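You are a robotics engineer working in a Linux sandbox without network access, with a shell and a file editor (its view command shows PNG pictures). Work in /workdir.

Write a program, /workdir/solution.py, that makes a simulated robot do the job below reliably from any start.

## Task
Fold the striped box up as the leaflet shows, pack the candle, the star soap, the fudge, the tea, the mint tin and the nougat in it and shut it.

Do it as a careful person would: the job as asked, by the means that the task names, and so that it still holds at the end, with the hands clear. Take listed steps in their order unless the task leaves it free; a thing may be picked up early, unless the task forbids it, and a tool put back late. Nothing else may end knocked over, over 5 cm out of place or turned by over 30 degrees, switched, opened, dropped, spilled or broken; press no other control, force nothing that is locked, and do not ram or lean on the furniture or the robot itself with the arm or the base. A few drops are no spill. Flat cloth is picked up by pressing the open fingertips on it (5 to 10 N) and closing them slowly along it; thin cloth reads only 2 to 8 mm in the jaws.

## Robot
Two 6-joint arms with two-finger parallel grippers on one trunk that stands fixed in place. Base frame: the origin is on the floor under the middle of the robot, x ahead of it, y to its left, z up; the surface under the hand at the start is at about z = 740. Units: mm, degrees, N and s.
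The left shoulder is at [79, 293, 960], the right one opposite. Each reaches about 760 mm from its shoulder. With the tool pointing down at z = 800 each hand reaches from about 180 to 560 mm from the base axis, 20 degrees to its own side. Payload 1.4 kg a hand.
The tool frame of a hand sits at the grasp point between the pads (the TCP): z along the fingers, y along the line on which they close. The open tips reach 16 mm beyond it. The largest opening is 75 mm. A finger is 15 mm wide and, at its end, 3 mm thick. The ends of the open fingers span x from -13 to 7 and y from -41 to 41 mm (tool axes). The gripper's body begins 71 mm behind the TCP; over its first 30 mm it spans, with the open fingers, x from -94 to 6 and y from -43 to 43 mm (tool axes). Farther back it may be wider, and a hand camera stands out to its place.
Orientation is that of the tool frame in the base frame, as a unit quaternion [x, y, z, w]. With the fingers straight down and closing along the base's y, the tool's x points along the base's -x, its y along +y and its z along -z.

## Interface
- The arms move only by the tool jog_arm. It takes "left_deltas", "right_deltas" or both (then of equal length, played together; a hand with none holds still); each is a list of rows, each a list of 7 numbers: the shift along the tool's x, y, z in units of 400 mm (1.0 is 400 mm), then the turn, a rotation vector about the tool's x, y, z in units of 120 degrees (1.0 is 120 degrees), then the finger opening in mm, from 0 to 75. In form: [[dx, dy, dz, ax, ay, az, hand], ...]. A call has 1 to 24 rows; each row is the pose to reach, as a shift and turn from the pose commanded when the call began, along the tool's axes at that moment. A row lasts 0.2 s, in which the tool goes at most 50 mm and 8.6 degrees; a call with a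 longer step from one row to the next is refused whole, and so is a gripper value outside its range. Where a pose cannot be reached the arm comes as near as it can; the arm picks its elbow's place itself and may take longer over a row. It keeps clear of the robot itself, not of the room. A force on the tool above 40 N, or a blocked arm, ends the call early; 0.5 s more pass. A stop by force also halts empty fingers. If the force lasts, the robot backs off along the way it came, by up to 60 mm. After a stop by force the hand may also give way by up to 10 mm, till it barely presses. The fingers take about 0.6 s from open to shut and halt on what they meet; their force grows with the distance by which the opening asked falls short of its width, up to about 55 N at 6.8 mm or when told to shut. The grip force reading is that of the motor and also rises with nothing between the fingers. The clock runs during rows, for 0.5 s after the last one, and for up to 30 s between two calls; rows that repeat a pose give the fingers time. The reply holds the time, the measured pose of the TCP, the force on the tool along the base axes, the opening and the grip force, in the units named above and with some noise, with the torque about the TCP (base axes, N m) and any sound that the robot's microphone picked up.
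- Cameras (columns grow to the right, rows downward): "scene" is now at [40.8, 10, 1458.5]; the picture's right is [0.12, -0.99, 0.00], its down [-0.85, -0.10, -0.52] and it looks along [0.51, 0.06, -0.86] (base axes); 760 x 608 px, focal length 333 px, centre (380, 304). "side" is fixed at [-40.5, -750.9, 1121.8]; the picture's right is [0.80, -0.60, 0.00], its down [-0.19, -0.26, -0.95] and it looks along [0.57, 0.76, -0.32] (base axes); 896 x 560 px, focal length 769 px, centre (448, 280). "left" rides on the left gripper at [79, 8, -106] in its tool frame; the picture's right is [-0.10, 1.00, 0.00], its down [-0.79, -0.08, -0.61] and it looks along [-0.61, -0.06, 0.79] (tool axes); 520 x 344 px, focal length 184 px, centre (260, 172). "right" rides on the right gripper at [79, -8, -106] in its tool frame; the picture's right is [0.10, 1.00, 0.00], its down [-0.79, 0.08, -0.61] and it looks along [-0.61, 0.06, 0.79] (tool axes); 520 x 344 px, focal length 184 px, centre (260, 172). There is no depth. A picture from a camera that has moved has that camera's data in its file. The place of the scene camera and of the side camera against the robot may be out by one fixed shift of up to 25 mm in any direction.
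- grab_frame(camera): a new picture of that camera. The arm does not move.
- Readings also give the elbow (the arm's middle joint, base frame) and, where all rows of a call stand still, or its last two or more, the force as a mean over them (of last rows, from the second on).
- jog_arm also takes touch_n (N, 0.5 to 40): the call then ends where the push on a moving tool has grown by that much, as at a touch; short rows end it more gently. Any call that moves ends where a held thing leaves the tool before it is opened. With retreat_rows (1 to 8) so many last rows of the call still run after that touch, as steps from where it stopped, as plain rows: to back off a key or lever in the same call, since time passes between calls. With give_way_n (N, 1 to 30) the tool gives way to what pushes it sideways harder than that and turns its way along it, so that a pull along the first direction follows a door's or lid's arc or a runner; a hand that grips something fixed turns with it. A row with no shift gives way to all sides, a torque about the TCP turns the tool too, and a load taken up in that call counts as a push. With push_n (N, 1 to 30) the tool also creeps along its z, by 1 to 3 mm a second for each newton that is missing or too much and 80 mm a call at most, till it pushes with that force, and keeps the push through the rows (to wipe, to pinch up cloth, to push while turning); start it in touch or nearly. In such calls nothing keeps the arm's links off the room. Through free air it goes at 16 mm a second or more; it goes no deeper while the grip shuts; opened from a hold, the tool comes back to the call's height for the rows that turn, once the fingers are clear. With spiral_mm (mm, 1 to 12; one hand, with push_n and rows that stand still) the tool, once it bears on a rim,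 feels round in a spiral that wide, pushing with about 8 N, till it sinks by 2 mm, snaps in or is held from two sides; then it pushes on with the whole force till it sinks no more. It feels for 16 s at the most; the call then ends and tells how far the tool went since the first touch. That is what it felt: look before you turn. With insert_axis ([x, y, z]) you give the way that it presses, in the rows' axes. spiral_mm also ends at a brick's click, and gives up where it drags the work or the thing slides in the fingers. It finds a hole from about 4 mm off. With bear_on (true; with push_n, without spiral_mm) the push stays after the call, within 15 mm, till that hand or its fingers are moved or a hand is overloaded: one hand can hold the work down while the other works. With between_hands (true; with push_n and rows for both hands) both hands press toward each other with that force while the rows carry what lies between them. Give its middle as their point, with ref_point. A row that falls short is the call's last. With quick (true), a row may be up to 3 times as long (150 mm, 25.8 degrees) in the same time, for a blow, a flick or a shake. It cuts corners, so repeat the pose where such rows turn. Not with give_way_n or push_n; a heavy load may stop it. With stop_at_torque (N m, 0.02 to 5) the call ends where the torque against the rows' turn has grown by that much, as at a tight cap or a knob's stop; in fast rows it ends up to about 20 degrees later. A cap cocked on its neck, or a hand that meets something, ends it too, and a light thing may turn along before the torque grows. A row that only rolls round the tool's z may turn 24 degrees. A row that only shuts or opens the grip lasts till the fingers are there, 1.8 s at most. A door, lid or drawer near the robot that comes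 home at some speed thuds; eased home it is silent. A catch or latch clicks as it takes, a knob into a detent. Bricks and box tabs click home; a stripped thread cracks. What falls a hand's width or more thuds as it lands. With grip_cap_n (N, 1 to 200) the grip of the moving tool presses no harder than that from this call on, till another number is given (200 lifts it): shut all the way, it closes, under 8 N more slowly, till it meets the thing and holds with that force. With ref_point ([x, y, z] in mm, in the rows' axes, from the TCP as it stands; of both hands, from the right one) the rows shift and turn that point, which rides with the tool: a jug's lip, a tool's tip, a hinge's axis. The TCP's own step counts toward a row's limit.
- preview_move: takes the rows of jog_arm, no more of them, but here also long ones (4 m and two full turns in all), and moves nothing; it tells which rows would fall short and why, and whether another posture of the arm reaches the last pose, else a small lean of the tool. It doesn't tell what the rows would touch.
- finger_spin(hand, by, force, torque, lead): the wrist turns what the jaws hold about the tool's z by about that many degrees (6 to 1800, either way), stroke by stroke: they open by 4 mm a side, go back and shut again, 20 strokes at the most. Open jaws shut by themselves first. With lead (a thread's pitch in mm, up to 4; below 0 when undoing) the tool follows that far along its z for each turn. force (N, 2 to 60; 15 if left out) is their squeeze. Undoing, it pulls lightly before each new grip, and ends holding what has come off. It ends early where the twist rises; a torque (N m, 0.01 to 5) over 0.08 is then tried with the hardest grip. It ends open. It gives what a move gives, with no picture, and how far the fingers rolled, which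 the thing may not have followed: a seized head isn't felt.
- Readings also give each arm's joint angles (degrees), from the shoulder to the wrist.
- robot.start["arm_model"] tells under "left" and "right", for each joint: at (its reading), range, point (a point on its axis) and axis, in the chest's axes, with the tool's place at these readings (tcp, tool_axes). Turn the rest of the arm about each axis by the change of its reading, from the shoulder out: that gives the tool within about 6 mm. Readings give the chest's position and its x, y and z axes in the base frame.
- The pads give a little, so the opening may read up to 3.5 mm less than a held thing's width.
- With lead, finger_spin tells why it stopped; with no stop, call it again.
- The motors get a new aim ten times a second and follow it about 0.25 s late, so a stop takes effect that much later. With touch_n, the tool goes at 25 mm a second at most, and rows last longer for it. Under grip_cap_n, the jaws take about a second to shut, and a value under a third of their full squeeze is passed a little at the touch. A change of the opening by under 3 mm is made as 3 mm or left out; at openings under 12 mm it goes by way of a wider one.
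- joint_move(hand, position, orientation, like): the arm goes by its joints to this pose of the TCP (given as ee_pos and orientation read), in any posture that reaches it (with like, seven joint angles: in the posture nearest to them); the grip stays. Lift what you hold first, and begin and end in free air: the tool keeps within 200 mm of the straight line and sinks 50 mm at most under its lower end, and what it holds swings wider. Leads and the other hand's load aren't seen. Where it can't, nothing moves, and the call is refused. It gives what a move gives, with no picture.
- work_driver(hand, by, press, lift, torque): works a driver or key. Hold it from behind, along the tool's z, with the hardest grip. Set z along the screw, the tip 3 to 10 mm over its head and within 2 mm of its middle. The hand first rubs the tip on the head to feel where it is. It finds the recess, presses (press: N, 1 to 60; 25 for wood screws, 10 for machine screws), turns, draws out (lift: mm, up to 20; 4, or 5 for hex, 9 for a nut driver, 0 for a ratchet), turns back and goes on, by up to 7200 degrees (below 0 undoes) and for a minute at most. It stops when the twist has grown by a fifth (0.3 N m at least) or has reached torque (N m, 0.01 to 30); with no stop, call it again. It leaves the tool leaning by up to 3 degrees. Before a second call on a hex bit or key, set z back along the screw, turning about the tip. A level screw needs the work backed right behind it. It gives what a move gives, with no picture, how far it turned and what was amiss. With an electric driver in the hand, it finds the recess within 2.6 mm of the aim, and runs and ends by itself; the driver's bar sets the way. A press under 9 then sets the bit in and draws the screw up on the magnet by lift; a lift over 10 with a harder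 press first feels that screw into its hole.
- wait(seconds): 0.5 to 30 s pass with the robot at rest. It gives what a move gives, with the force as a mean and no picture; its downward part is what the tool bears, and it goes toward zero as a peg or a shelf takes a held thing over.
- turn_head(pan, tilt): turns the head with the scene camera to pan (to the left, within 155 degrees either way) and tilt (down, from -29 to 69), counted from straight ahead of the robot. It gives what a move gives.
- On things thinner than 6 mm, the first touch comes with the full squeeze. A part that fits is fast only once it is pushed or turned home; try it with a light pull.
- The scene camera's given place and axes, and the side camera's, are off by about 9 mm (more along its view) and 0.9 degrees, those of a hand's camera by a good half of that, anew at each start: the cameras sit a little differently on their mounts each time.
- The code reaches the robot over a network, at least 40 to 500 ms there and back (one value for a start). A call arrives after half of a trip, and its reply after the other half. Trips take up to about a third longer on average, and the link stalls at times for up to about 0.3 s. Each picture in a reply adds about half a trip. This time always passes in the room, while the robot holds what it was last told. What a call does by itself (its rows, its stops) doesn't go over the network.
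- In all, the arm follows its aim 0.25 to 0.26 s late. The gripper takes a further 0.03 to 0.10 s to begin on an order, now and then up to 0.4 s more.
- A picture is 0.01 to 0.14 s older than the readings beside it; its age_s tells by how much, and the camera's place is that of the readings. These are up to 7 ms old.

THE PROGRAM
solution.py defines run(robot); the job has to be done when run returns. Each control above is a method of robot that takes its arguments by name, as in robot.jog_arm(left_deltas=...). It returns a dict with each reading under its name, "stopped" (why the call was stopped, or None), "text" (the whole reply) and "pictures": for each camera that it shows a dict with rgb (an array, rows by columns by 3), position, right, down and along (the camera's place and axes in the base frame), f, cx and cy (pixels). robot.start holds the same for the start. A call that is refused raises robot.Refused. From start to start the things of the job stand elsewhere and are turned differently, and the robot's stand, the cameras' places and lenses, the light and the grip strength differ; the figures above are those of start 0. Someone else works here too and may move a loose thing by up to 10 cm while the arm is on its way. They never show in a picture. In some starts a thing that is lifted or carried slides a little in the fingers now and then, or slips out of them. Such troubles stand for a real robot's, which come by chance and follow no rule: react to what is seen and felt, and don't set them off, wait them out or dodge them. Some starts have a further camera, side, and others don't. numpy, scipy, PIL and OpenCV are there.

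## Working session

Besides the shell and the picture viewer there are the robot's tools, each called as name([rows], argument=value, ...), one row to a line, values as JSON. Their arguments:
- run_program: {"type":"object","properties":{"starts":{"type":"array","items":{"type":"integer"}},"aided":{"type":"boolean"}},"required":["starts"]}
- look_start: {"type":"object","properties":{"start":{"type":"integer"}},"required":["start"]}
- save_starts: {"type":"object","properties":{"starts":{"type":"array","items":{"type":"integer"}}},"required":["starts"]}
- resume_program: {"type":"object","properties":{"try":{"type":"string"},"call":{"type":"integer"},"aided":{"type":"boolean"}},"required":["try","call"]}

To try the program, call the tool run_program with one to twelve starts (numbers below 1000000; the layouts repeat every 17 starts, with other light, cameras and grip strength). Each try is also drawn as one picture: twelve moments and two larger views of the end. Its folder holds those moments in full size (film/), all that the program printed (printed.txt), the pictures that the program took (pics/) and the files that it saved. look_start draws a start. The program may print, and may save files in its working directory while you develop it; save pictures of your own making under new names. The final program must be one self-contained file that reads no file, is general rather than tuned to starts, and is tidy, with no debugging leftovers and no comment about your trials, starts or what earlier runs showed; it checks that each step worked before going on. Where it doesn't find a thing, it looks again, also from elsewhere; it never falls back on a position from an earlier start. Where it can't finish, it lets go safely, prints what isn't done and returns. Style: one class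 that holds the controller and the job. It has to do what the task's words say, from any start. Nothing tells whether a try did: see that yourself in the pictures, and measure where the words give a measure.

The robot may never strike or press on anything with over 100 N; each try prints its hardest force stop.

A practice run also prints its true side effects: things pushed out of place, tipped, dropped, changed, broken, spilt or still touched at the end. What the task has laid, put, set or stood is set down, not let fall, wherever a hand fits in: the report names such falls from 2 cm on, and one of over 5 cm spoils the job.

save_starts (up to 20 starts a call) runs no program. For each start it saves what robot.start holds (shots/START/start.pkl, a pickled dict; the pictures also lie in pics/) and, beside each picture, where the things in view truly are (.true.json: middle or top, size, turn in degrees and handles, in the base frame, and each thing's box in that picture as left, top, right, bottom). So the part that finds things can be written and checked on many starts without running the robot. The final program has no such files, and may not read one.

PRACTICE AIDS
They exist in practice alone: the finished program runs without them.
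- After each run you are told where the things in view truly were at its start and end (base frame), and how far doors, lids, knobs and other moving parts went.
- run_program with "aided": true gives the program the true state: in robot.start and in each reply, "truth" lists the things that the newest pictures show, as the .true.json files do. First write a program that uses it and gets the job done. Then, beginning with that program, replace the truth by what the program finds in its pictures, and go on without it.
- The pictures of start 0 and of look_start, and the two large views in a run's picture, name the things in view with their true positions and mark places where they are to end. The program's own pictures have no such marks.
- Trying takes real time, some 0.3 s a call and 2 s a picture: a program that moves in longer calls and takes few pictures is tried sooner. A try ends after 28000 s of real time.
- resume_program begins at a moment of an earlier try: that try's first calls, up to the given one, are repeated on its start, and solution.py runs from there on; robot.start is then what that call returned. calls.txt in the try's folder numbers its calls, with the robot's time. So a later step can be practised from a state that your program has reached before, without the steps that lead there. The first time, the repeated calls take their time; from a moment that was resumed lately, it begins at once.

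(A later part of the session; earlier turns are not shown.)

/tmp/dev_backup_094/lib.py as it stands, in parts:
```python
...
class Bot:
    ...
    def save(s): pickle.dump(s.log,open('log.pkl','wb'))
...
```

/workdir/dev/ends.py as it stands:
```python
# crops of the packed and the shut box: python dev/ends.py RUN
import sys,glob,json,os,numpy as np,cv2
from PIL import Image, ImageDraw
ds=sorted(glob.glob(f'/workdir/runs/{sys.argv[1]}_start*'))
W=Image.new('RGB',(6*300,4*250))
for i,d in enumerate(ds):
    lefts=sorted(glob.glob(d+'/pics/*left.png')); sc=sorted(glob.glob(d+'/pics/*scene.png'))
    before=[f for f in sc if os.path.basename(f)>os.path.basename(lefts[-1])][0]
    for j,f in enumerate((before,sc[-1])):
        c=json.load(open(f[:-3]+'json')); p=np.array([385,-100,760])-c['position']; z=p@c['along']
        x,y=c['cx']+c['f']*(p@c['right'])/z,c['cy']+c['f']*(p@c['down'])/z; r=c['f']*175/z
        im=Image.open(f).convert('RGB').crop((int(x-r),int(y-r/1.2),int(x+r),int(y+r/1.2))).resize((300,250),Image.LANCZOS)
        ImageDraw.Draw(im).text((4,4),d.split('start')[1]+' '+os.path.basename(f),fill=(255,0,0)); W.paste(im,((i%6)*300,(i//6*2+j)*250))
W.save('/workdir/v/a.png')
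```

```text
truly, at the end (base frame, mm): striped box middle [371.0, -46.0, 741.0], turned 176.0 degrees; candle middle [411.0, -74.0, 752.0], turned -134.0 degrees; striped box inside top [371.0, -48.0, 742.0], turned 176.0 degrees; star soap middle [325.0, -73.0, 751.0], turned -112.0 degrees; fudge middle [368.0, -80.0, 751.0], turned -93.0 degrees; tea middle [415.0, -21.0, 752.0], turned -92.0 degrees; mint tin middle [327.0, -14.0, 751.0], turned -150.0 degrees; nougat middle [373.0, -14.0, 751.0], turned -93.0 degrees; treats board middle [408.0, 112.0, 744.0], turned -94.0 degrees; striped box right front ear middle [313.0, 25.0, 767.0], turned to 89.6 degrees (shut 90.0, open 0.0); striped box wall top middle [375.0, 21.0, 793.0], turned to 90.7 degrees (shut 90.0, open 0.0); striped box front wall middle [375.0, 23.0, 767.0], turned to 89.5 degrees (shut 90.0, open 0.0); striped box lid flap middle [375.0, 15.0, 772.0], turned to 87.9 degrees (shut 90.0, open 0.0); striped box inner wall middle [375.0, 18.0, 767.0], turned to 88.5 degrees (shut 90.0, open 0.0); striped box left front ear middle [437.0, 17.0, 767.0], turned to 89.6 degrees (shut 90.0, open 0.0); striped box right lid wing middle [284.0, -43.0, 774.0], turned to 90.1 degrees (shut 90.0, open 0.0)
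truly, parts that move: striped box left lid wing turns from 90 (shut) to 0 (open) degrees: 0 at the start, 0 to 161.9 on the way, 91.3 at the end; striped box lid turns from 90 (shut) to 0 (open) degrees: 0 at the start, -0.7 to 92.2 on the way, 91.9 at the end; striped box lid flap turns from 90 (shut) to 0 (open) degrees: 0 at the start, -9.1 to 135.1 on the way, 87.9 at the end; striped box left back ear turns from 90 (shut) to 0 (open) degrees: 0 at the start, -13.1 to 152.6 on the way, 89.5 at the end; striped box back wall turns from 90 (shut) to 0 (open) degrees: -0 at the start, -1.5 to 90.5 on the way, 87.7 at the end; striped box right lid wing turns from 90 (shut) to 0 (open) degrees: 0 at the start, -0.7 to 159.8 on the way, 90.1 at the end; striped box right back ear turns from 90 (shut) to 0 (open) degrees: 0 at the start, -4.5 to 151.9 on the way, 89.5 at the end; striped box left front ear turns from 90 (shut) to 0 (open) degrees: -0 at the start, -12.8 to 152.6 on the way, 89.6 at the end
Next: prepare the work
Next: raise the sides
Next: set the sides upright
Next: bend the inner wall
Next: fold the near front ear
Next: fold the far front ear
Next: raise the front wall
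Next: roll and lock the inner wall
Next: fold the far back ear
Next: fold the near back ear
Next: raise the back wall
Next: crease the near wing
Next: crease the far wing
Next: crease the flap
Next: set the box down
Next: pack the candle
Next: pack the star soap
Next: pack the fudge
Next: pack the tea
Next: pack the mint tin
Next: pack the nougat
Next: check that all is packed
Next: shut the lid
Next: take the hands away
The box is folded, packed and shut.

start 123: the program ran to its end; ended at 1282 s after 600 calls; force stops 0; side effects: none; picture: runs/095_start123/film.png
truly, at the start (base frame, mm): striped box middle [337.0, -166.0, 741.0], turned -174.0 degrees; candle middle [334.0, 123.0, 759.0], turned 177.0 degrees; striped box inside top [337.0, -167.0, 742.0], turned -174.0 degrees; star soap middle [264.0, 130.0, 758.0], turned 164.0 degrees; fudge middle [344.0, 203.0, 758.0], turned -100.0 degrees; tea middle [274.0, 211.0, 759.0], turned 179.0 degrees; mint tin middle [353.0, 282.0, 758.0], turned 161.0 degrees; nougat middle [284.0, 291.0, 758.0], turned -93.0 degrees; striped box inner wall middle [320.0, -15.0, 741.0], turned to -0.0 degrees (shut 90.0, open 0.0); striped box wall top middle [323.0, -43.0, 741.0], turned to -0.0 degrees (shut 90.0, open 0.0); striped box front wall middle [326.0, -71.0, 741.0], turned to -0.0 degrees (shut 90.0, open 0.0); striped box right front ear middle [210.0, -83.0, 741.0], turned to -0.0 degrees (shut 90.0, open 0.0); treats board middle [309.0, 207.0, 744.0], turned 173.0 degrees; striped box left front ear middle [442.0, -57.0, 741.0], turned to -0.0 degrees (shut 90.0, open 0.0); striped box right side middle [220.0, -178.0, 741.0], turned to -0.0 degrees (shut 90.0, open 0.0);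 striped box left side middle [453.0, -153.0, 741.0], turned to -0.0 degrees (shut 90.0, open 0.0)
truly, at the end (base frame, mm): striped box middle [403.0, -40.0, 741.0], turned 169.0 degrees; candle middle [441.0, -80.0, 752.0], turned 131.0 degrees; striped box inside top [402.0, -41.0, 742.0], turned 169.0 degrees; star soap middle [352.0, -67.0, 751.0], turned 169.0 degrees; fudge middle [394.0, -77.0, 751.0], turned -101.0 degrees; tea middle [448.0, -26.0, 752.0], turned 169.0 degrees; mint tin middle [364.0, -7.0, 751.0], turned 110.0 degrees; nougat middle [405.0, -18.0, 751.0], turned -101.0 degrees; treats board middle [309.0, 207.0, 744.0], turned 173.0 degrees; striped box right front ear middle [354.0, 38.0, 767.0], turned to 89.6 degrees (shut 90.0, open 0.0); striped box wall top middle [415.0, 26.0, 793.0], turned to 83.7 degrees (shut 90.0, open 0.0); striped box front wall middle [416.0, 28.0, 767.0], turned to 89.5 degrees (shut 90.0, open 0.0); striped box lid flap middle [414.0, 20.0, 772.0], turned to 88.0 degrees (shut 90.0, open 0.0); striped box inner wall middle [415.0, 23.0, 768.0], turned to 95.4 degrees (shut 90.0, open 0.0); striped box right lid wing middle [316.0, -26.0, 774.0], turned to 90.3 degrees (shut 90.0, open 0.0); striped box right side middle [313.0, -23.0, 767.0], turned to 89.4 degrees (shut 90.0, open 0.0)
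truly, parts that move: striped box inner wall turns from 90 (shut) to 0 (open) degrees: -0 at the start, -0.1 to 126.7 on the way, 95.4 at the end; striped box wall top turns from 90 (shut) to 0 (open) degrees: -0 at the start, -1.6 to 89.5 on the way, 83.7 at the end; striped box front wall turns from 90 (shut) to 0 (open) degrees: -0 at the start, -1.5 to 90.5 on the way, 89.5 at the end; striped box right front ear turns from 90 (shut) to 0 (open) degrees: -0 at the start, -19.3 to 152.5 on the way, 89.6 at the end; striped box left front ear turns from 90 (shut) to 0 (open) degrees: -0 at the start, -13.9 to 152.6 on the way, 89.6 at the end; striped box right side turns from 90 (shut) to 0 (open) degrees: -0 at the start, -0 to 149.4 on the way, 89.4 at the end; striped box left side turns from 90 (shut) to 0 (open) degrees: -0 at the start, -0 to 147.5 on the way, 89 at the end; striped box lid flap turns from 90 (shut) to 0 (open) degrees: 0 at the start, -9.3 to 136.6 on the way, 88 at the end
Next: prepare the work
Next: raise the sides
Next: set the sides upright
Next: bend the inner wall
Next: fold the near front ear
Next: fold the far front ear
Next: raise the front wall
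Next: roll and lock the inner wall
Next: fold the far back ear
Next: fold the near back ear
Next: raise the back wall
Next: crease the near wing
Next: crease the far wing
Next: crease the flap
Next: set the box down
Next: pack the candle
Next: pack the star soap
Next: pack the fudge
Next: pack the tea
Next: pack the mint tin
Trouble: the mint tin isn't between the fingers
Next: pack the nougat
Next: check that all is packed
Next: shut the lid
Next: take the hands away
The box is folded, packed and shut.

start 124: the program ran to its end; ended at 1539 s after 731 calls; force stops 0; side effects: none; picture: runs/095_start124/film.png
truly, at the start (base frame, mm): striped box middle [468.0, -316.0, 741.0], turned -153.0 degrees; candle middle [493.0, 128.0, 759.0], turned 71.0 degrees; striped box inside top [468.0, -317.0, 742.0], turned -153.0 degrees; star soap middle [518.0, 194.0, 758.0], turned 58.0 degrees; fudge middle [567.0, 98.0, 758.0], turned 154.0 degrees; tea middle [594.0, 162.0, 759.0], turned 73.0 degrees; mint tin middle [641.0, 67.0, 758.0], turned 55.0 degrees; nougat middle [668.0, 131.0, 758.0], turned 161.0 degrees; treats board middle [581.0, 130.0, 744.0], turned 67.0 degrees; striped box inner wall middle [398.0, -181.0, 741.0], turned to 0.0 degrees (shut 90.0, open 0.0); striped box wall top middle [411.0, -206.0, 741.0], turned to -0.0 degrees (shut 90.0, open 0.0); striped box right front ear middle [320.0, -284.0, 741.0], turned to -0.0 degrees (shut 90.0, open 0.0); striped box front wall middle [424.0, -231.0, 741.0], turned to -0.0 degrees (shut 90.0, open 0.0); striped box left front ear middle [528.0, -177.0, 741.0], turned to -0.0 degrees (shut 90.0, open 0.0); striped box right side middle [364.0, -370.0, 741.0], turned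 to -0.0 degrees (shut 90.0, open 0.0)
truly, at the end (base frame, mm): striped box middle [411.0, -25.0, 741.0], turned 173.0 degrees; candle middle [451.0, -57.0, 752.0], turned 21.0 degrees; striped box inside top [411.0, -26.0, 742.0], turned 173.0 degrees; star soap middle [361.0, -50.0, 751.0], turned 27.0 degrees; fudge middle [408.0, -61.0, 751.0], turned 83.0 degrees; tea middle [457.0, -6.0, 752.0], turned -6.0 degrees; mint tin middle [372.0, 5.0, 751.0], turned -4.0 degrees; nougat middle [414.0, -5.0, 751.0], turned 84.0 degrees; striped box right front ear middle [359.0, 50.0, 767.0], turned to 89.6 degrees (shut 90.0, open 0.0); striped box wall top middle [420.0, 42.0, 793.0], turned to 92.7 degrees (shut 90.0, open 0.0); striped box front wall middle [420.0, 44.0, 767.0], turned to 89.5 degrees (shut 90.0, open 0.0); striped box lid flap middle [419.0, 36.0, 772.0], turned to 87.7 degrees (shut 90.0, open 0.0); striped box inner wall middle [420.0, 39.0, 767.0], turned to 86.5 degrees (shut 90.0, open 0.0); striped box right lid wing middle [324.0, -16.0, 773.0], turned to 89.3 degrees (shut 90.0, open 0.0); striped box right side middle [321.0, -13.0, 767.0], turned to 89.4 degrees (shut 90.0, open 0.0); striped box left front ear middle [482.0, 34.0, 767.0], turned to 89.6 degrees (shut 90.0, open 0.0)
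truly, parts that move: striped box inner wall turns from 90 (shut) to 0 (open) degrees: 0 at the start, -0.2 to 136.8 on the way, 86.5 at the end; striped box wall top turns from 90 (shut) to 0 (open) degrees: -0 at the start, -1.3 to 97.1 on the way, 92.7 at the end; striped box right front ear turns from 90 (shut) to 0 (open) degrees: -0 at the start, -14.8 to 152.8 on the way, 89.6 at the end; striped box front wall turns from 90 (shut) to 0 (open) degrees: -0 at the start, -1.5 to 90.5 on the way, 89.5 at the end; striped box left front ear turns from 90 (shut) to 0 (open) degrees: -0 at the start, -20.5 to 152.8 on the way, 89.6 at the end; striped box right side turns from 90 (shut) to 0 (open) degrees: -0 at the start, -0 to 147.9 on the way, 89.4 at the end; striped box right back ear turns from 90 (shut) to 0 (open) degrees: 0 at the start, -15.2 to 152.1 on the way, 89.5 at the end; striped box right lid wing turns from 90 (shut) to 0 (open) degrees: 0 at the start, -0.7 to 158.4 on the way, 89.3 at the end
Next: prepare the work
Next: raise the sides
Next: set the sides upright
Trouble: the sides don't stay up
Next: bend the inner wall
Next: fold the near front ear
Next: fold the far front ear
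Next: raise the front wall
Next: roll and lock the inner wall
Next: fold the far back ear
Next: fold the near back ear
Next: raise the back wall
Next: crease the near wing
Next: crease the far wing
Next: crease the flap
Next: set the box down
Next: pack the candle
Next: pack the star soap
Next: pack the fudge
Next: pack the tea
Next: pack the mint tin
Next: pack the nougat
Next: check that all is packed
Next: shut the lid
Next: take the hands away
The box is folded, packed and shut.

start 125: the program ran to its end; ended at 1247 s after 593 calls; force stops 0; side effects: none; picture: runs/095_start125/film.png
truly, at the start (base frame, mm): striped box middle [351.0, -184.0, 741.0], turned -153.0 degrees; candle middle [536.0, 56.0, 759.0], turned -154.0 degrees; striped box inside top [351.0, -185.0, 742.0], turned -153.0 degrees; star soap middle [471.0, 28.0, 758.0], turned -167.0 degrees; fudge middle [505.0, 130.0, 758.0], turned -71.0 degrees; tea middle [441.0, 104.0, 759.0], turned -152.0 degrees; mint tin middle [475.0, 204.0, 758.0], turned -170.0 degrees; nougat middle [410.0, 178.0, 758.0], turned -64.0 degrees; striped box front wall middle [307.0, -99.0, 741.0], turned to -0.0 degrees (shut 90.0, open 0.0); striped box wall top middle [294.0, -73.0, 741.0], turned to -0.0 degrees (shut 90.0, open 0.0); striped box right front ear middle [203.0, -152.0, 741.0], turned to -0.0 degrees (shut 90.0, open 0.0); striped box inner wall middle [281.0, -49.0, 741.0], turned to -0.0 degrees (shut 90.0, open 0.0); striped box right side middle [247.0, -238.0, 741.0], turned to 0.0 degrees (shut 90.0, open 0.0); striped box left front ear middle [410.0, -44.0, 741.0], turned to -0.0 degrees (shut 90.0, open 0.0); striped box back wall middle [395.0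, -269.0, 741.0], turned to -0.0 degrees (shut 90.0, open 0.0); striped box left side middle [455.0, -130.0, 741.0], turned to -0.0 degrees (shut 90.0, open 0.0)
truly, at the end (base frame, mm): striped box middle [343.0, -106.0, 741.0], turned 171.0 degrees; candle middle [381.0, -139.0, 752.0], turned 155.0 degrees; striped box inside top [343.0, -107.0, 742.0], turned 171.0 degrees; star soap middle [294.0, -133.0, 751.0], turned 169.0 degrees; fudge middle [336.0, -141.0, 751.0], turned -98.0 degrees; tea middle [388.0, -87.0, 752.0], turned 171.0 degrees; mint tin middle [303.0, -74.0, 751.0], turned 128.0 degrees; nougat middle [344.0, -78.0, 751.0], turned -98.0 degrees; treats board middle [473.0, 117.0, 744.0], turned -158.0 degrees; striped box right front ear middle [292.0, -30.0, 767.0], turned to 89.6 degrees (shut 90.0, open 0.0); striped box wall top middle [353.0, -39.0, 793.0], turned to 91.5 degrees (shut 90.0, open 0.0); striped box front wall middle [354.0, -37.0, 767.0], turned to 89.5 degrees (shut 90.0, open 0.0); striped box lid flap middle [352.0, -45.0, 774.0], turned to 88.7 degrees (shut 90.0, open 0.0); striped box inner wall middle [353.0, -42.0, 767.0], turned to 87.7 degrees (shut 90.0, open 0.0); striped box back wall middle [333.0, -176.0, 767.0], turned to 87.6 degrees (shut 90.0, open 0.0); striped box right back ear middle [270.0, -163.0, 767.0], turned to 89.5 degrees (shut 90.0, open 0.0)
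truly, parts that move: striped box front wall turns from 90 (shut) to 0 (open) degrees: -0 at the start, -1.8 to 90.5 on the way, 89.5 at the end; striped box wall top turns from 90 (shut) to 0 (open) degrees: -0 at the start, -1.4 to 96 on the way, 91.5 at the end; striped box right front ear turns from 90 (shut) to 0 (open) degrees: -0 at the start, -20.8 to 152.3 on the way, 89.6 at the end; striped box inner wall turns from 90 (shut) to 0 (open) degrees: -0 at the start, -0.1 to 126 on the way, 87.7 at the end; striped box right side turns from 90 (shut) to 0 (open) degrees: 0 at the start, 0 to 149.9 on the way, 89.7 at the end; striped box left front ear turns from 90 (shut) to 0 (open) degrees: -0 at the start, -11.8 to 152.8 on the way, 89.6 at the end; striped box back wall turns from 90 (shut) to 0 (open) degrees: -0 at the start, -0.4 to 90.5 on the way, 87.6 at the end; striped box left side turns from 90 (shut) to 0 (open) degrees: -0 at the start, -0 to 146.5 on the way, 89.4 at the end
Next: prepare the work
Next: raise the sides
Next: set the sides upright
Next: bend the inner wall
Next: fold the near front ear
Next: fold the far front ear
Next: raise the front wall
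Next: roll and lock the inner wall
Next: fold the far back ear
Next: fold the near back ear
Next: raise the back wall
Next: crease the near wing
Next: crease the far wing
Next: crease the flap
Next: set the box down
Next: pack the candle
Next: pack the star soap
Next: pack the fudge
Next: pack the tea
Next: pack the mint tin
Next: pack the nougat
Next: check that all is packed
Next: shut the lid
Next: take the hands away
The box is folded, packed and shut.

start 126: the program ran to its end; ended at 1383 s after 635 calls; force stops 1, the hardest at 40 N; side effects: none; picture: runs/095_start126/film.png
truly, at the start (base frame, mm): striped box middle [445.0, -248.0, 741.0], turned 142.0 degrees; candle middle [501.0, 60.0, 759.0], turned -128.0 degrees; striped box inside top [444.0, -249.0, 742.0], turned 142.0 degrees; star soap middle [456.0, 6.0, 758.0], turned -141.0 degrees; fudge middle [441.0, 113.0, 758.0], turned -45.0 degrees; tea middle [395.0, 61.0, 759.0], turned -126.0 degrees; mint tin middle [382.0, 166.0, 758.0], turned -144.0 degrees; nougat middle [335.0, 114.0, 758.0], turned -38.0 degrees; striped box right side middle [352.0, -176.0, 741.0], turned to 0.0 degrees (shut 90.0, open 0.0); striped box right front ear middle [412.0, -100.0, 741.0], turned to -0.0 degrees (shut 90.0, open 0.0); treats board middle [418.0, 87.0, 744.0], turned -132.0 degrees; striped box right back ear middle [295.0, -252.0, 741.0], turned to 0.0 degrees (shut 90.0, open 0.0); striped box front wall middle [503.0, -172.0, 741.0], turned to -0.0 degrees (shut 90.0, open 0.0); striped box wall top middle [521.0, -150.0, 741.0], turned to -0.0 degrees (shut 90.0, open 0.0); striped box inner wall middle [538.0, -128.0, 741.0], turned to -0.0 degrees (shut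 90.0, open 0.0); striped box back wall middle [386.0, -324.0, 741.0], turned to -0.0 degrees (shut 90.0, open 0.0)
truly, at the end (base frame, mm): striped box middle [366.0, -147.0, 741.0], turned 176.0 degrees; candle middle [405.0, -177.0, 752.0], turned -163.0 degrees; striped box inside top [366.0, -148.0, 742.0], turned 176.0 degrees; star soap middle [317.0, -175.0, 751.0], turned 174.0 degrees; fudge middle [360.0, -183.0, 751.0], turned -93.0 degrees; tea middle [407.0, -123.0, 752.0], turned 178.0 degrees; mint tin middle [322.0, -119.0, 751.0], turned 173.0 degrees; nougat middle [366.0, -119.0, 751.0], turned -93.0 degrees; treats board middle [418.0, 87.0, 744.0], turned -132.0 degrees; striped box right back ear middle [298.0, -210.0, 767.0], turned to 89.5 degrees (shut 90.0, open 0.0); striped box back wall middle [361.0, -217.0, 767.0], turned to 87.6 degrees (shut 90.0, open 0.0); striped box left back ear middle [425.0, -218.0, 767.0], turned to 89.5 degrees (shut 90.0, open 0.0); striped box lid middle [365.0, -152.0, 794.0], turned to 91.5 degrees (shut 90.0, open 0.0); striped box right lid wing middle [278.0, -143.0, 774.0], turned to 90.2 degrees (shut 90.0, open 0.0); striped box right front ear middle [308.0, -75.0, 767.0], turned to 89.6 degrees (shut 90.0, open 0.0); striped box right side middle [275.0, -141.0, 767.0], turned to 89.4 degrees (shut 90.0, open 0.0)
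truly, parts that move: striped box right side turns from 90 (shut) to 0 (open) degrees: 0 at the start, 0 to 143.1 on the way, 89.4 at the end; striped box right front ear turns from 90 (shut) to 0 (open) degrees: -0 at the start, -10.1 to 152 on the way, 89.6 at the end; striped box right back ear turns from 90 (shut) to 0 (open) degrees: 0 at the start, -8.4 to 151.9 on the way, 89.5 at the end; striped box front wall turns from 90 (shut) to 0 (open) degrees: -0 at the start, -1.6 to 90.5 on the way, 89.5 at the end; striped box wall top turns from 90 (shut) to 0 (open) degrees: -0 at the start, -0.2 to 90.9 on the way, 85.5 at the end; striped box inner wall turns from 90 (shut) to 0 (open) degrees: -0 at the start, -0.1 to 130 on the way, 93.6 at the end; striped box back wall turns from 90 (shut) to 0 (open) degrees: -0 at the start, -1.2 to 90.5 on the way, 87.6 at the end; striped box lid flap turns from 90 (shut) to 0 (open) degrees: 0 at the start, -16.5 to 137 on the way, 88.3 at the end
Next: prepare the work
Next: raise the sides
Next: set the sides upright
Next: bend the inner wall
Next: fold the near front ear
Next: fold the far front ear
Next: raise the front wall
Next: roll and lock the inner wall
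Next: fold the far back ear
Next: fold the near back ear
Next: raise the back wall
Next: crease the near wing
Next: crease the far wing
Next: crease the flap
Next: set the box down
Next: pack the candle
Next: pack the star soap
Next: pack the fudge
Next: pack the tea
Trouble: the tea isn't between the fingers
Next: pack the mint tin
Next: pack the nougat
Next: check that all is packed
Next: shut the lid
Next: take the hands away
The box is folded, packed and shut.

start 127: the program ran to its end; ended at 1251 s after 600 calls; force stops 0; side effects: none; picture: runs/095_start127/film.png
truly, at the start (base frame, mm): striped box middle [539.0, -227.0, 741.0], turned 149.0 degrees; candle middle [500.0, 64.0, 759.0], turned -147.0 degrees; striped box inside top [539.0, -228.0, 742.0], turned 149.0 degrees; star soap middle [439.0, 28.0, 758.0], turned -160.0 degrees; fudge middle [462.0, 134.0, 758.0], turned -64.0 degrees; tea middle [400.0, 100.0, 759.0], turned -145.0 degrees; mint tin middle [423.0, 204.0, 758.0], turned -163.0 degrees; nougat middle [362.0, 170.0, 758.0], turned -57.0 degrees; striped box right side middle [439.0, -167.0, 741.0], turned to -0.0 degrees (shut 90.0, open 0.0); striped box right front ear middle [489.0, -84.0, 741.0], turned to -0.0 degrees (shut 90.0, open 0.0); striped box right back ear middle [390.0, -248.0, 741.0], turned to 0.0 degrees (shut 90.0, open 0.0); treats board middle [431.0, 117.0, 744.0], turned -151.0 degrees; striped box right lid wing middle [349.0, -336.0, 741.0], turned to 0.0 degrees (shut 90.0, open 0.0); striped box front wall middle [589.0, -145.0, 741.0], turned to -0.0 degrees (shut 90.0, open 0.0); striped box back wall middle [490.0, -309.0, 741.0], turned to -0.0 degrees (shut 90.0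, open 0.0); striped box wall top middle [603.0, -121.0, 741.0], turned to -0.0 degrees (shut 90.0, open 0.0)
truly, at the end (base frame, mm): striped box middle [391.0, -123.0, 741.0], turned -179.0 degrees; candle middle [435.0, -153.0, 752.0], turned 172.0 degrees; striped box inside top [391.0, -125.0, 742.0], turned -179.0 degrees; star soap middle [349.0, -160.0, 751.0], turned 179.0 degrees; fudge middle [391.0, -160.0, 751.0], turned -89.0 degrees; tea middle [435.0, -100.0, 752.0], turned -178.0 degrees; mint tin middle [348.0, -101.0, 751.0], turned 148.0 degrees; nougat middle [391.0, -99.0, 751.0], turned -89.0 degrees; treats board middle [431.0, 117.0, 744.0], turned -151.0 degrees; striped box wall top middle [390.0, -56.0, 793.0], turned to 86.2 degrees (shut 90.0, open 0.0); striped box right front ear middle [328.0, -57.0, 767.0], turned to 89.6 degrees (shut 90.0, open 0.0); striped box right back ear middle [329.0, -192.0, 767.0], turned to 89.5 degrees (shut 90.0, open 0.0); striped box front wall middle [390.0, -54.0, 767.0], turned to 89.5 degrees (shut 90.0, open 0.0); striped box inner wall middle [390.0, -59.0, 768.0], turned to 93.0 degrees (shut 90.0, open 0.0); striped box lid flap middle [390.0, -62.0, 772.0], turned to 88.0 degrees (shut 90.0, open 0.0); striped box back wall middle [393.0, -194.0, 767.0], turned to 87.7 degrees (shut 90.0, open 0.0)
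truly, parts that move: striped box right side turns from 90 (shut) to 0 (open) degrees: -0 at the start, -0 to 149.8 on the way, 89.4 at the end; striped box right front ear turns from 90 (shut) to 0 (open) degrees: -0 at the start, -20.2 to 152.5 on the way, 89.6 at the end; striped box right back ear turns from 90 (shut) to 0 (open) degrees: 0 at the start, -20.5 to 152.3 on the way, 89.5 at the end; striped box right lid wing turns from 90 (shut) to 0 (open) degrees: 0 at the start, -0.5 to 160.7 on the way, 90.4 at the end; striped box front wall turns from 90 (shut) to 0 (open) degrees: -0 at the start, -0.6 to 90.5 on the way, 89.5 at the end; striped box back wall turns from 90 (shut) to 0 (open) degrees: -0 at the start, -0.9 to 90.5 on the way, 87.7 at the end; striped box wall top turns from 90 (shut) to 0 (open) degrees: -0 at the start, -0.4 to 91.2 on the way, 86.2 at the end; striped box lid flap turns from 90 (shut) to 0 (open) degrees: 0 at the start, -9.6 to 136 on the way, 88 at the end
Next: prepare the work
Next: raise the sides
Next: set the sides upright
Next: bend the inner wall
Next: fold the near front ear
Next: fold the far front ear
Next: raise the front wall
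Next: roll and lock the inner wall
Next: fold the far back ear
Next: fold the near back ear
Next: raise the back wall
Next: crease the near wing
Next: crease the far wing
Next: crease the flap
Next: set the box down
Next: pack the candle
Next: pack the star soap
Next: pack the fudge
Next: pack the tea
Next: pack the mint tin
Next: pack the nougat
Next: check that all is packed
Next: shut the lid
Next: take the hands away
The box is folded, packed and shut.

start 128: the program ran to its end; ended at 1387 s after 652 calls; force stops 0; side effects: none; picture: runs/095_start128/film.png
truly, at the start (base frame, mm): striped box middle [375.0, -199.0, 741.0], turned 161.0 degrees; candle middle [336.0, 97.0, 759.0], turned 101.0 degrees; striped box inside top [374.0, -200.0, 742.0], turned 161.0 degrees; star soap middle [325.0, 167.0, 758.0], turned 88.0 degrees; fudge middle [415.0, 107.0, 758.0], turned -176.0 degrees; tea middle [407.0, 176.0, 759.0], turned 103.0 degrees; mint tin middle [494.0, 116.0, 758.0], turned 85.0 degrees; nougat middle [486.0, 186.0, 758.0], turned -169.0 degrees; striped box right front ear middle [295.0, -71.0, 741.0], turned to -0.0 degrees (shut 90.0, open 0.0); striped box front wall middle [405.0, -109.0, 741.0], turned to -0.0 degrees (shut 90.0, open 0.0); striped box right side middle [264.0, -162.0, 741.0], turned to -0.0 degrees (shut 90.0, open 0.0); striped box wall top middle [415.0, -82.0, 741.0], turned to -0.0 degrees (shut 90.0, open 0.0); striped box inner wall middle [423.0, -55.0, 741.0], turned to 0.0 degrees (shut 90.0, open 0.0); striped box right back ear middle [234.0, -252.0, 741.0], turned to 0.0 degrees (shut 90.0, open 0.0); treats board middle [411.0, 141.0, 744.0], turned 97.0 degrees; striped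 box back wall middle [344.0, -290.0, 741.0], turned to -0.0 degrees (shut 90.0, open 0.0)
truly, at the end (base frame, mm): striped box middle [371.0, -72.0, 741.0], turned 174.0 degrees; candle middle [410.0, -101.0, 752.0], turned 61.0 degrees; striped box inside top [371.0, -73.0, 742.0], turned 174.0 degrees; star soap middle [321.0, -95.0, 751.0], turned 32.0 degrees; fudge middle [367.0, -105.0, 751.0], turned 85.0 degrees; tea middle [416.0, -52.0, 752.0], turned 84.0 degrees; mint tin middle [330.0, -41.0, 751.0], turned 38.0 degrees; nougat middle [373.0, -46.0, 751.0], turned 85.0 degrees; treats board middle [411.0, 141.0, 744.0], turned 97.0 degrees; striped box right front ear middle [317.0, 2.0, 767.0], turned to 89.6 degrees (shut 90.0, open 0.0); striped box wall top middle [378.0, -5.0, 793.0], turned to 91.7 degrees (shut 90.0, open 0.0); striped box front wall middle [379.0, -2.0, 767.0], turned to 89.5 degrees (shut 90.0, open 0.0); striped box lid flap middle [378.0, -11.0, 772.0], turned to 87.9 degrees (shut 90.0, open 0.0); striped box inner wall middle [378.0, -7.0, 767.0], turned to 87.5 degrees (shut 90.0, open 0.0); striped box left front ear middle [440.0, -11.0, 767.0], turned to 89.6 degrees (shut 90.0, open 0.0); striped box right lid wing middle [284.0, -64.0, 773.0], turned to 90.6 degrees (shut 90.0, open 0.0)
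truly, parts that move: striped box right front ear turns from 90 (shut) to 0 (open) degrees: -0 at the start, -14.4 to 152.8 on the way, 89.6 at the end; striped box front wall turns from 90 (shut) to 0 (open) degrees: -0 at the start, -1 to 90.5 on the way, 89.5 at the end; striped box right side turns from 90 (shut) to 0 (open) degrees: -0 at the start, -0 to 147.7 on the way, 89.4 at the end; striped box wall top turns from 90 (shut) to 0 (open) degrees: -0 at the start, -1 to 96.5 on the way, 91.7 at the end; striped box inner wall turns from 90 (shut) to 0 (open) degrees: 0 at the start, -0.1 to 132.8 on the way, 87.5 at the end; striped box right back ear turns from 90 (shut) to 0 (open) degrees: 0 at the start, -14.7 to 152.2 on the way, 89.5 at the end; striped box back wall turns from 90 (shut) to 0 (open) degrees: -0 at the start, -1 to 90.5 on the way, 87.7 at the end; striped box left front ear turns from 90 (shut) to 0 (open) degrees: -0 at the start, -14.5 to 152.8 on the way, 89.6 at the end
Next: prepare the work
Next: raise the sides
Next: set the sides upright
Next: bend the inner wall
Next: fold the near front ear
Next: fold the far front ear
Next: raise the front wall
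Next: roll and lock the inner wall
Trouble: the inner wall didn't come over the ears
Next: fold the far back ear
Next: fold the near back ear
Next: raise the back wall
Next: crease the near wing
Next: crease the far wing
Next: crease the flap
Next: set the box down
Next: pack the candle
Next: pack the star soap
Next: pack the fudge
Trouble: the fudge isn't between the fingers
Next: pack the tea
Next: pack the mint tin
Next: pack the nougat
Next: check that all is packed
Next: shut the lid
Next: take the hands away
The box is folded, packed and shut.
```

```bash
cd /workdir; python dev/ends.py 095; python - <<'EOF_PY'
from PIL import Image, ImageDraw
import glob,os
W=Image.new('RGB',(260*8,172*6))
for j,n in enumerate((123,126,128)):
    fs=[f for f in sorted(glob.glob(f'runs/095_start{n}/pics/*left.png')) if int(os.path.basename(f)[:3])>400]
    for i,f in enumerate(fs[:16]):
        im=Image.open(f).convert('RGB').resize((260,172),Image.LANCZOS); ImageDraw.Draw(im).text((3,3),f'{n} '+os.path.basename(f)[:3],fill=(255,0,0)); W.paste(im,((i%8)*260,(2*j+i//8)*172))
W.save('v/b.png')
EOF_PY
```

```text
(no output)
```

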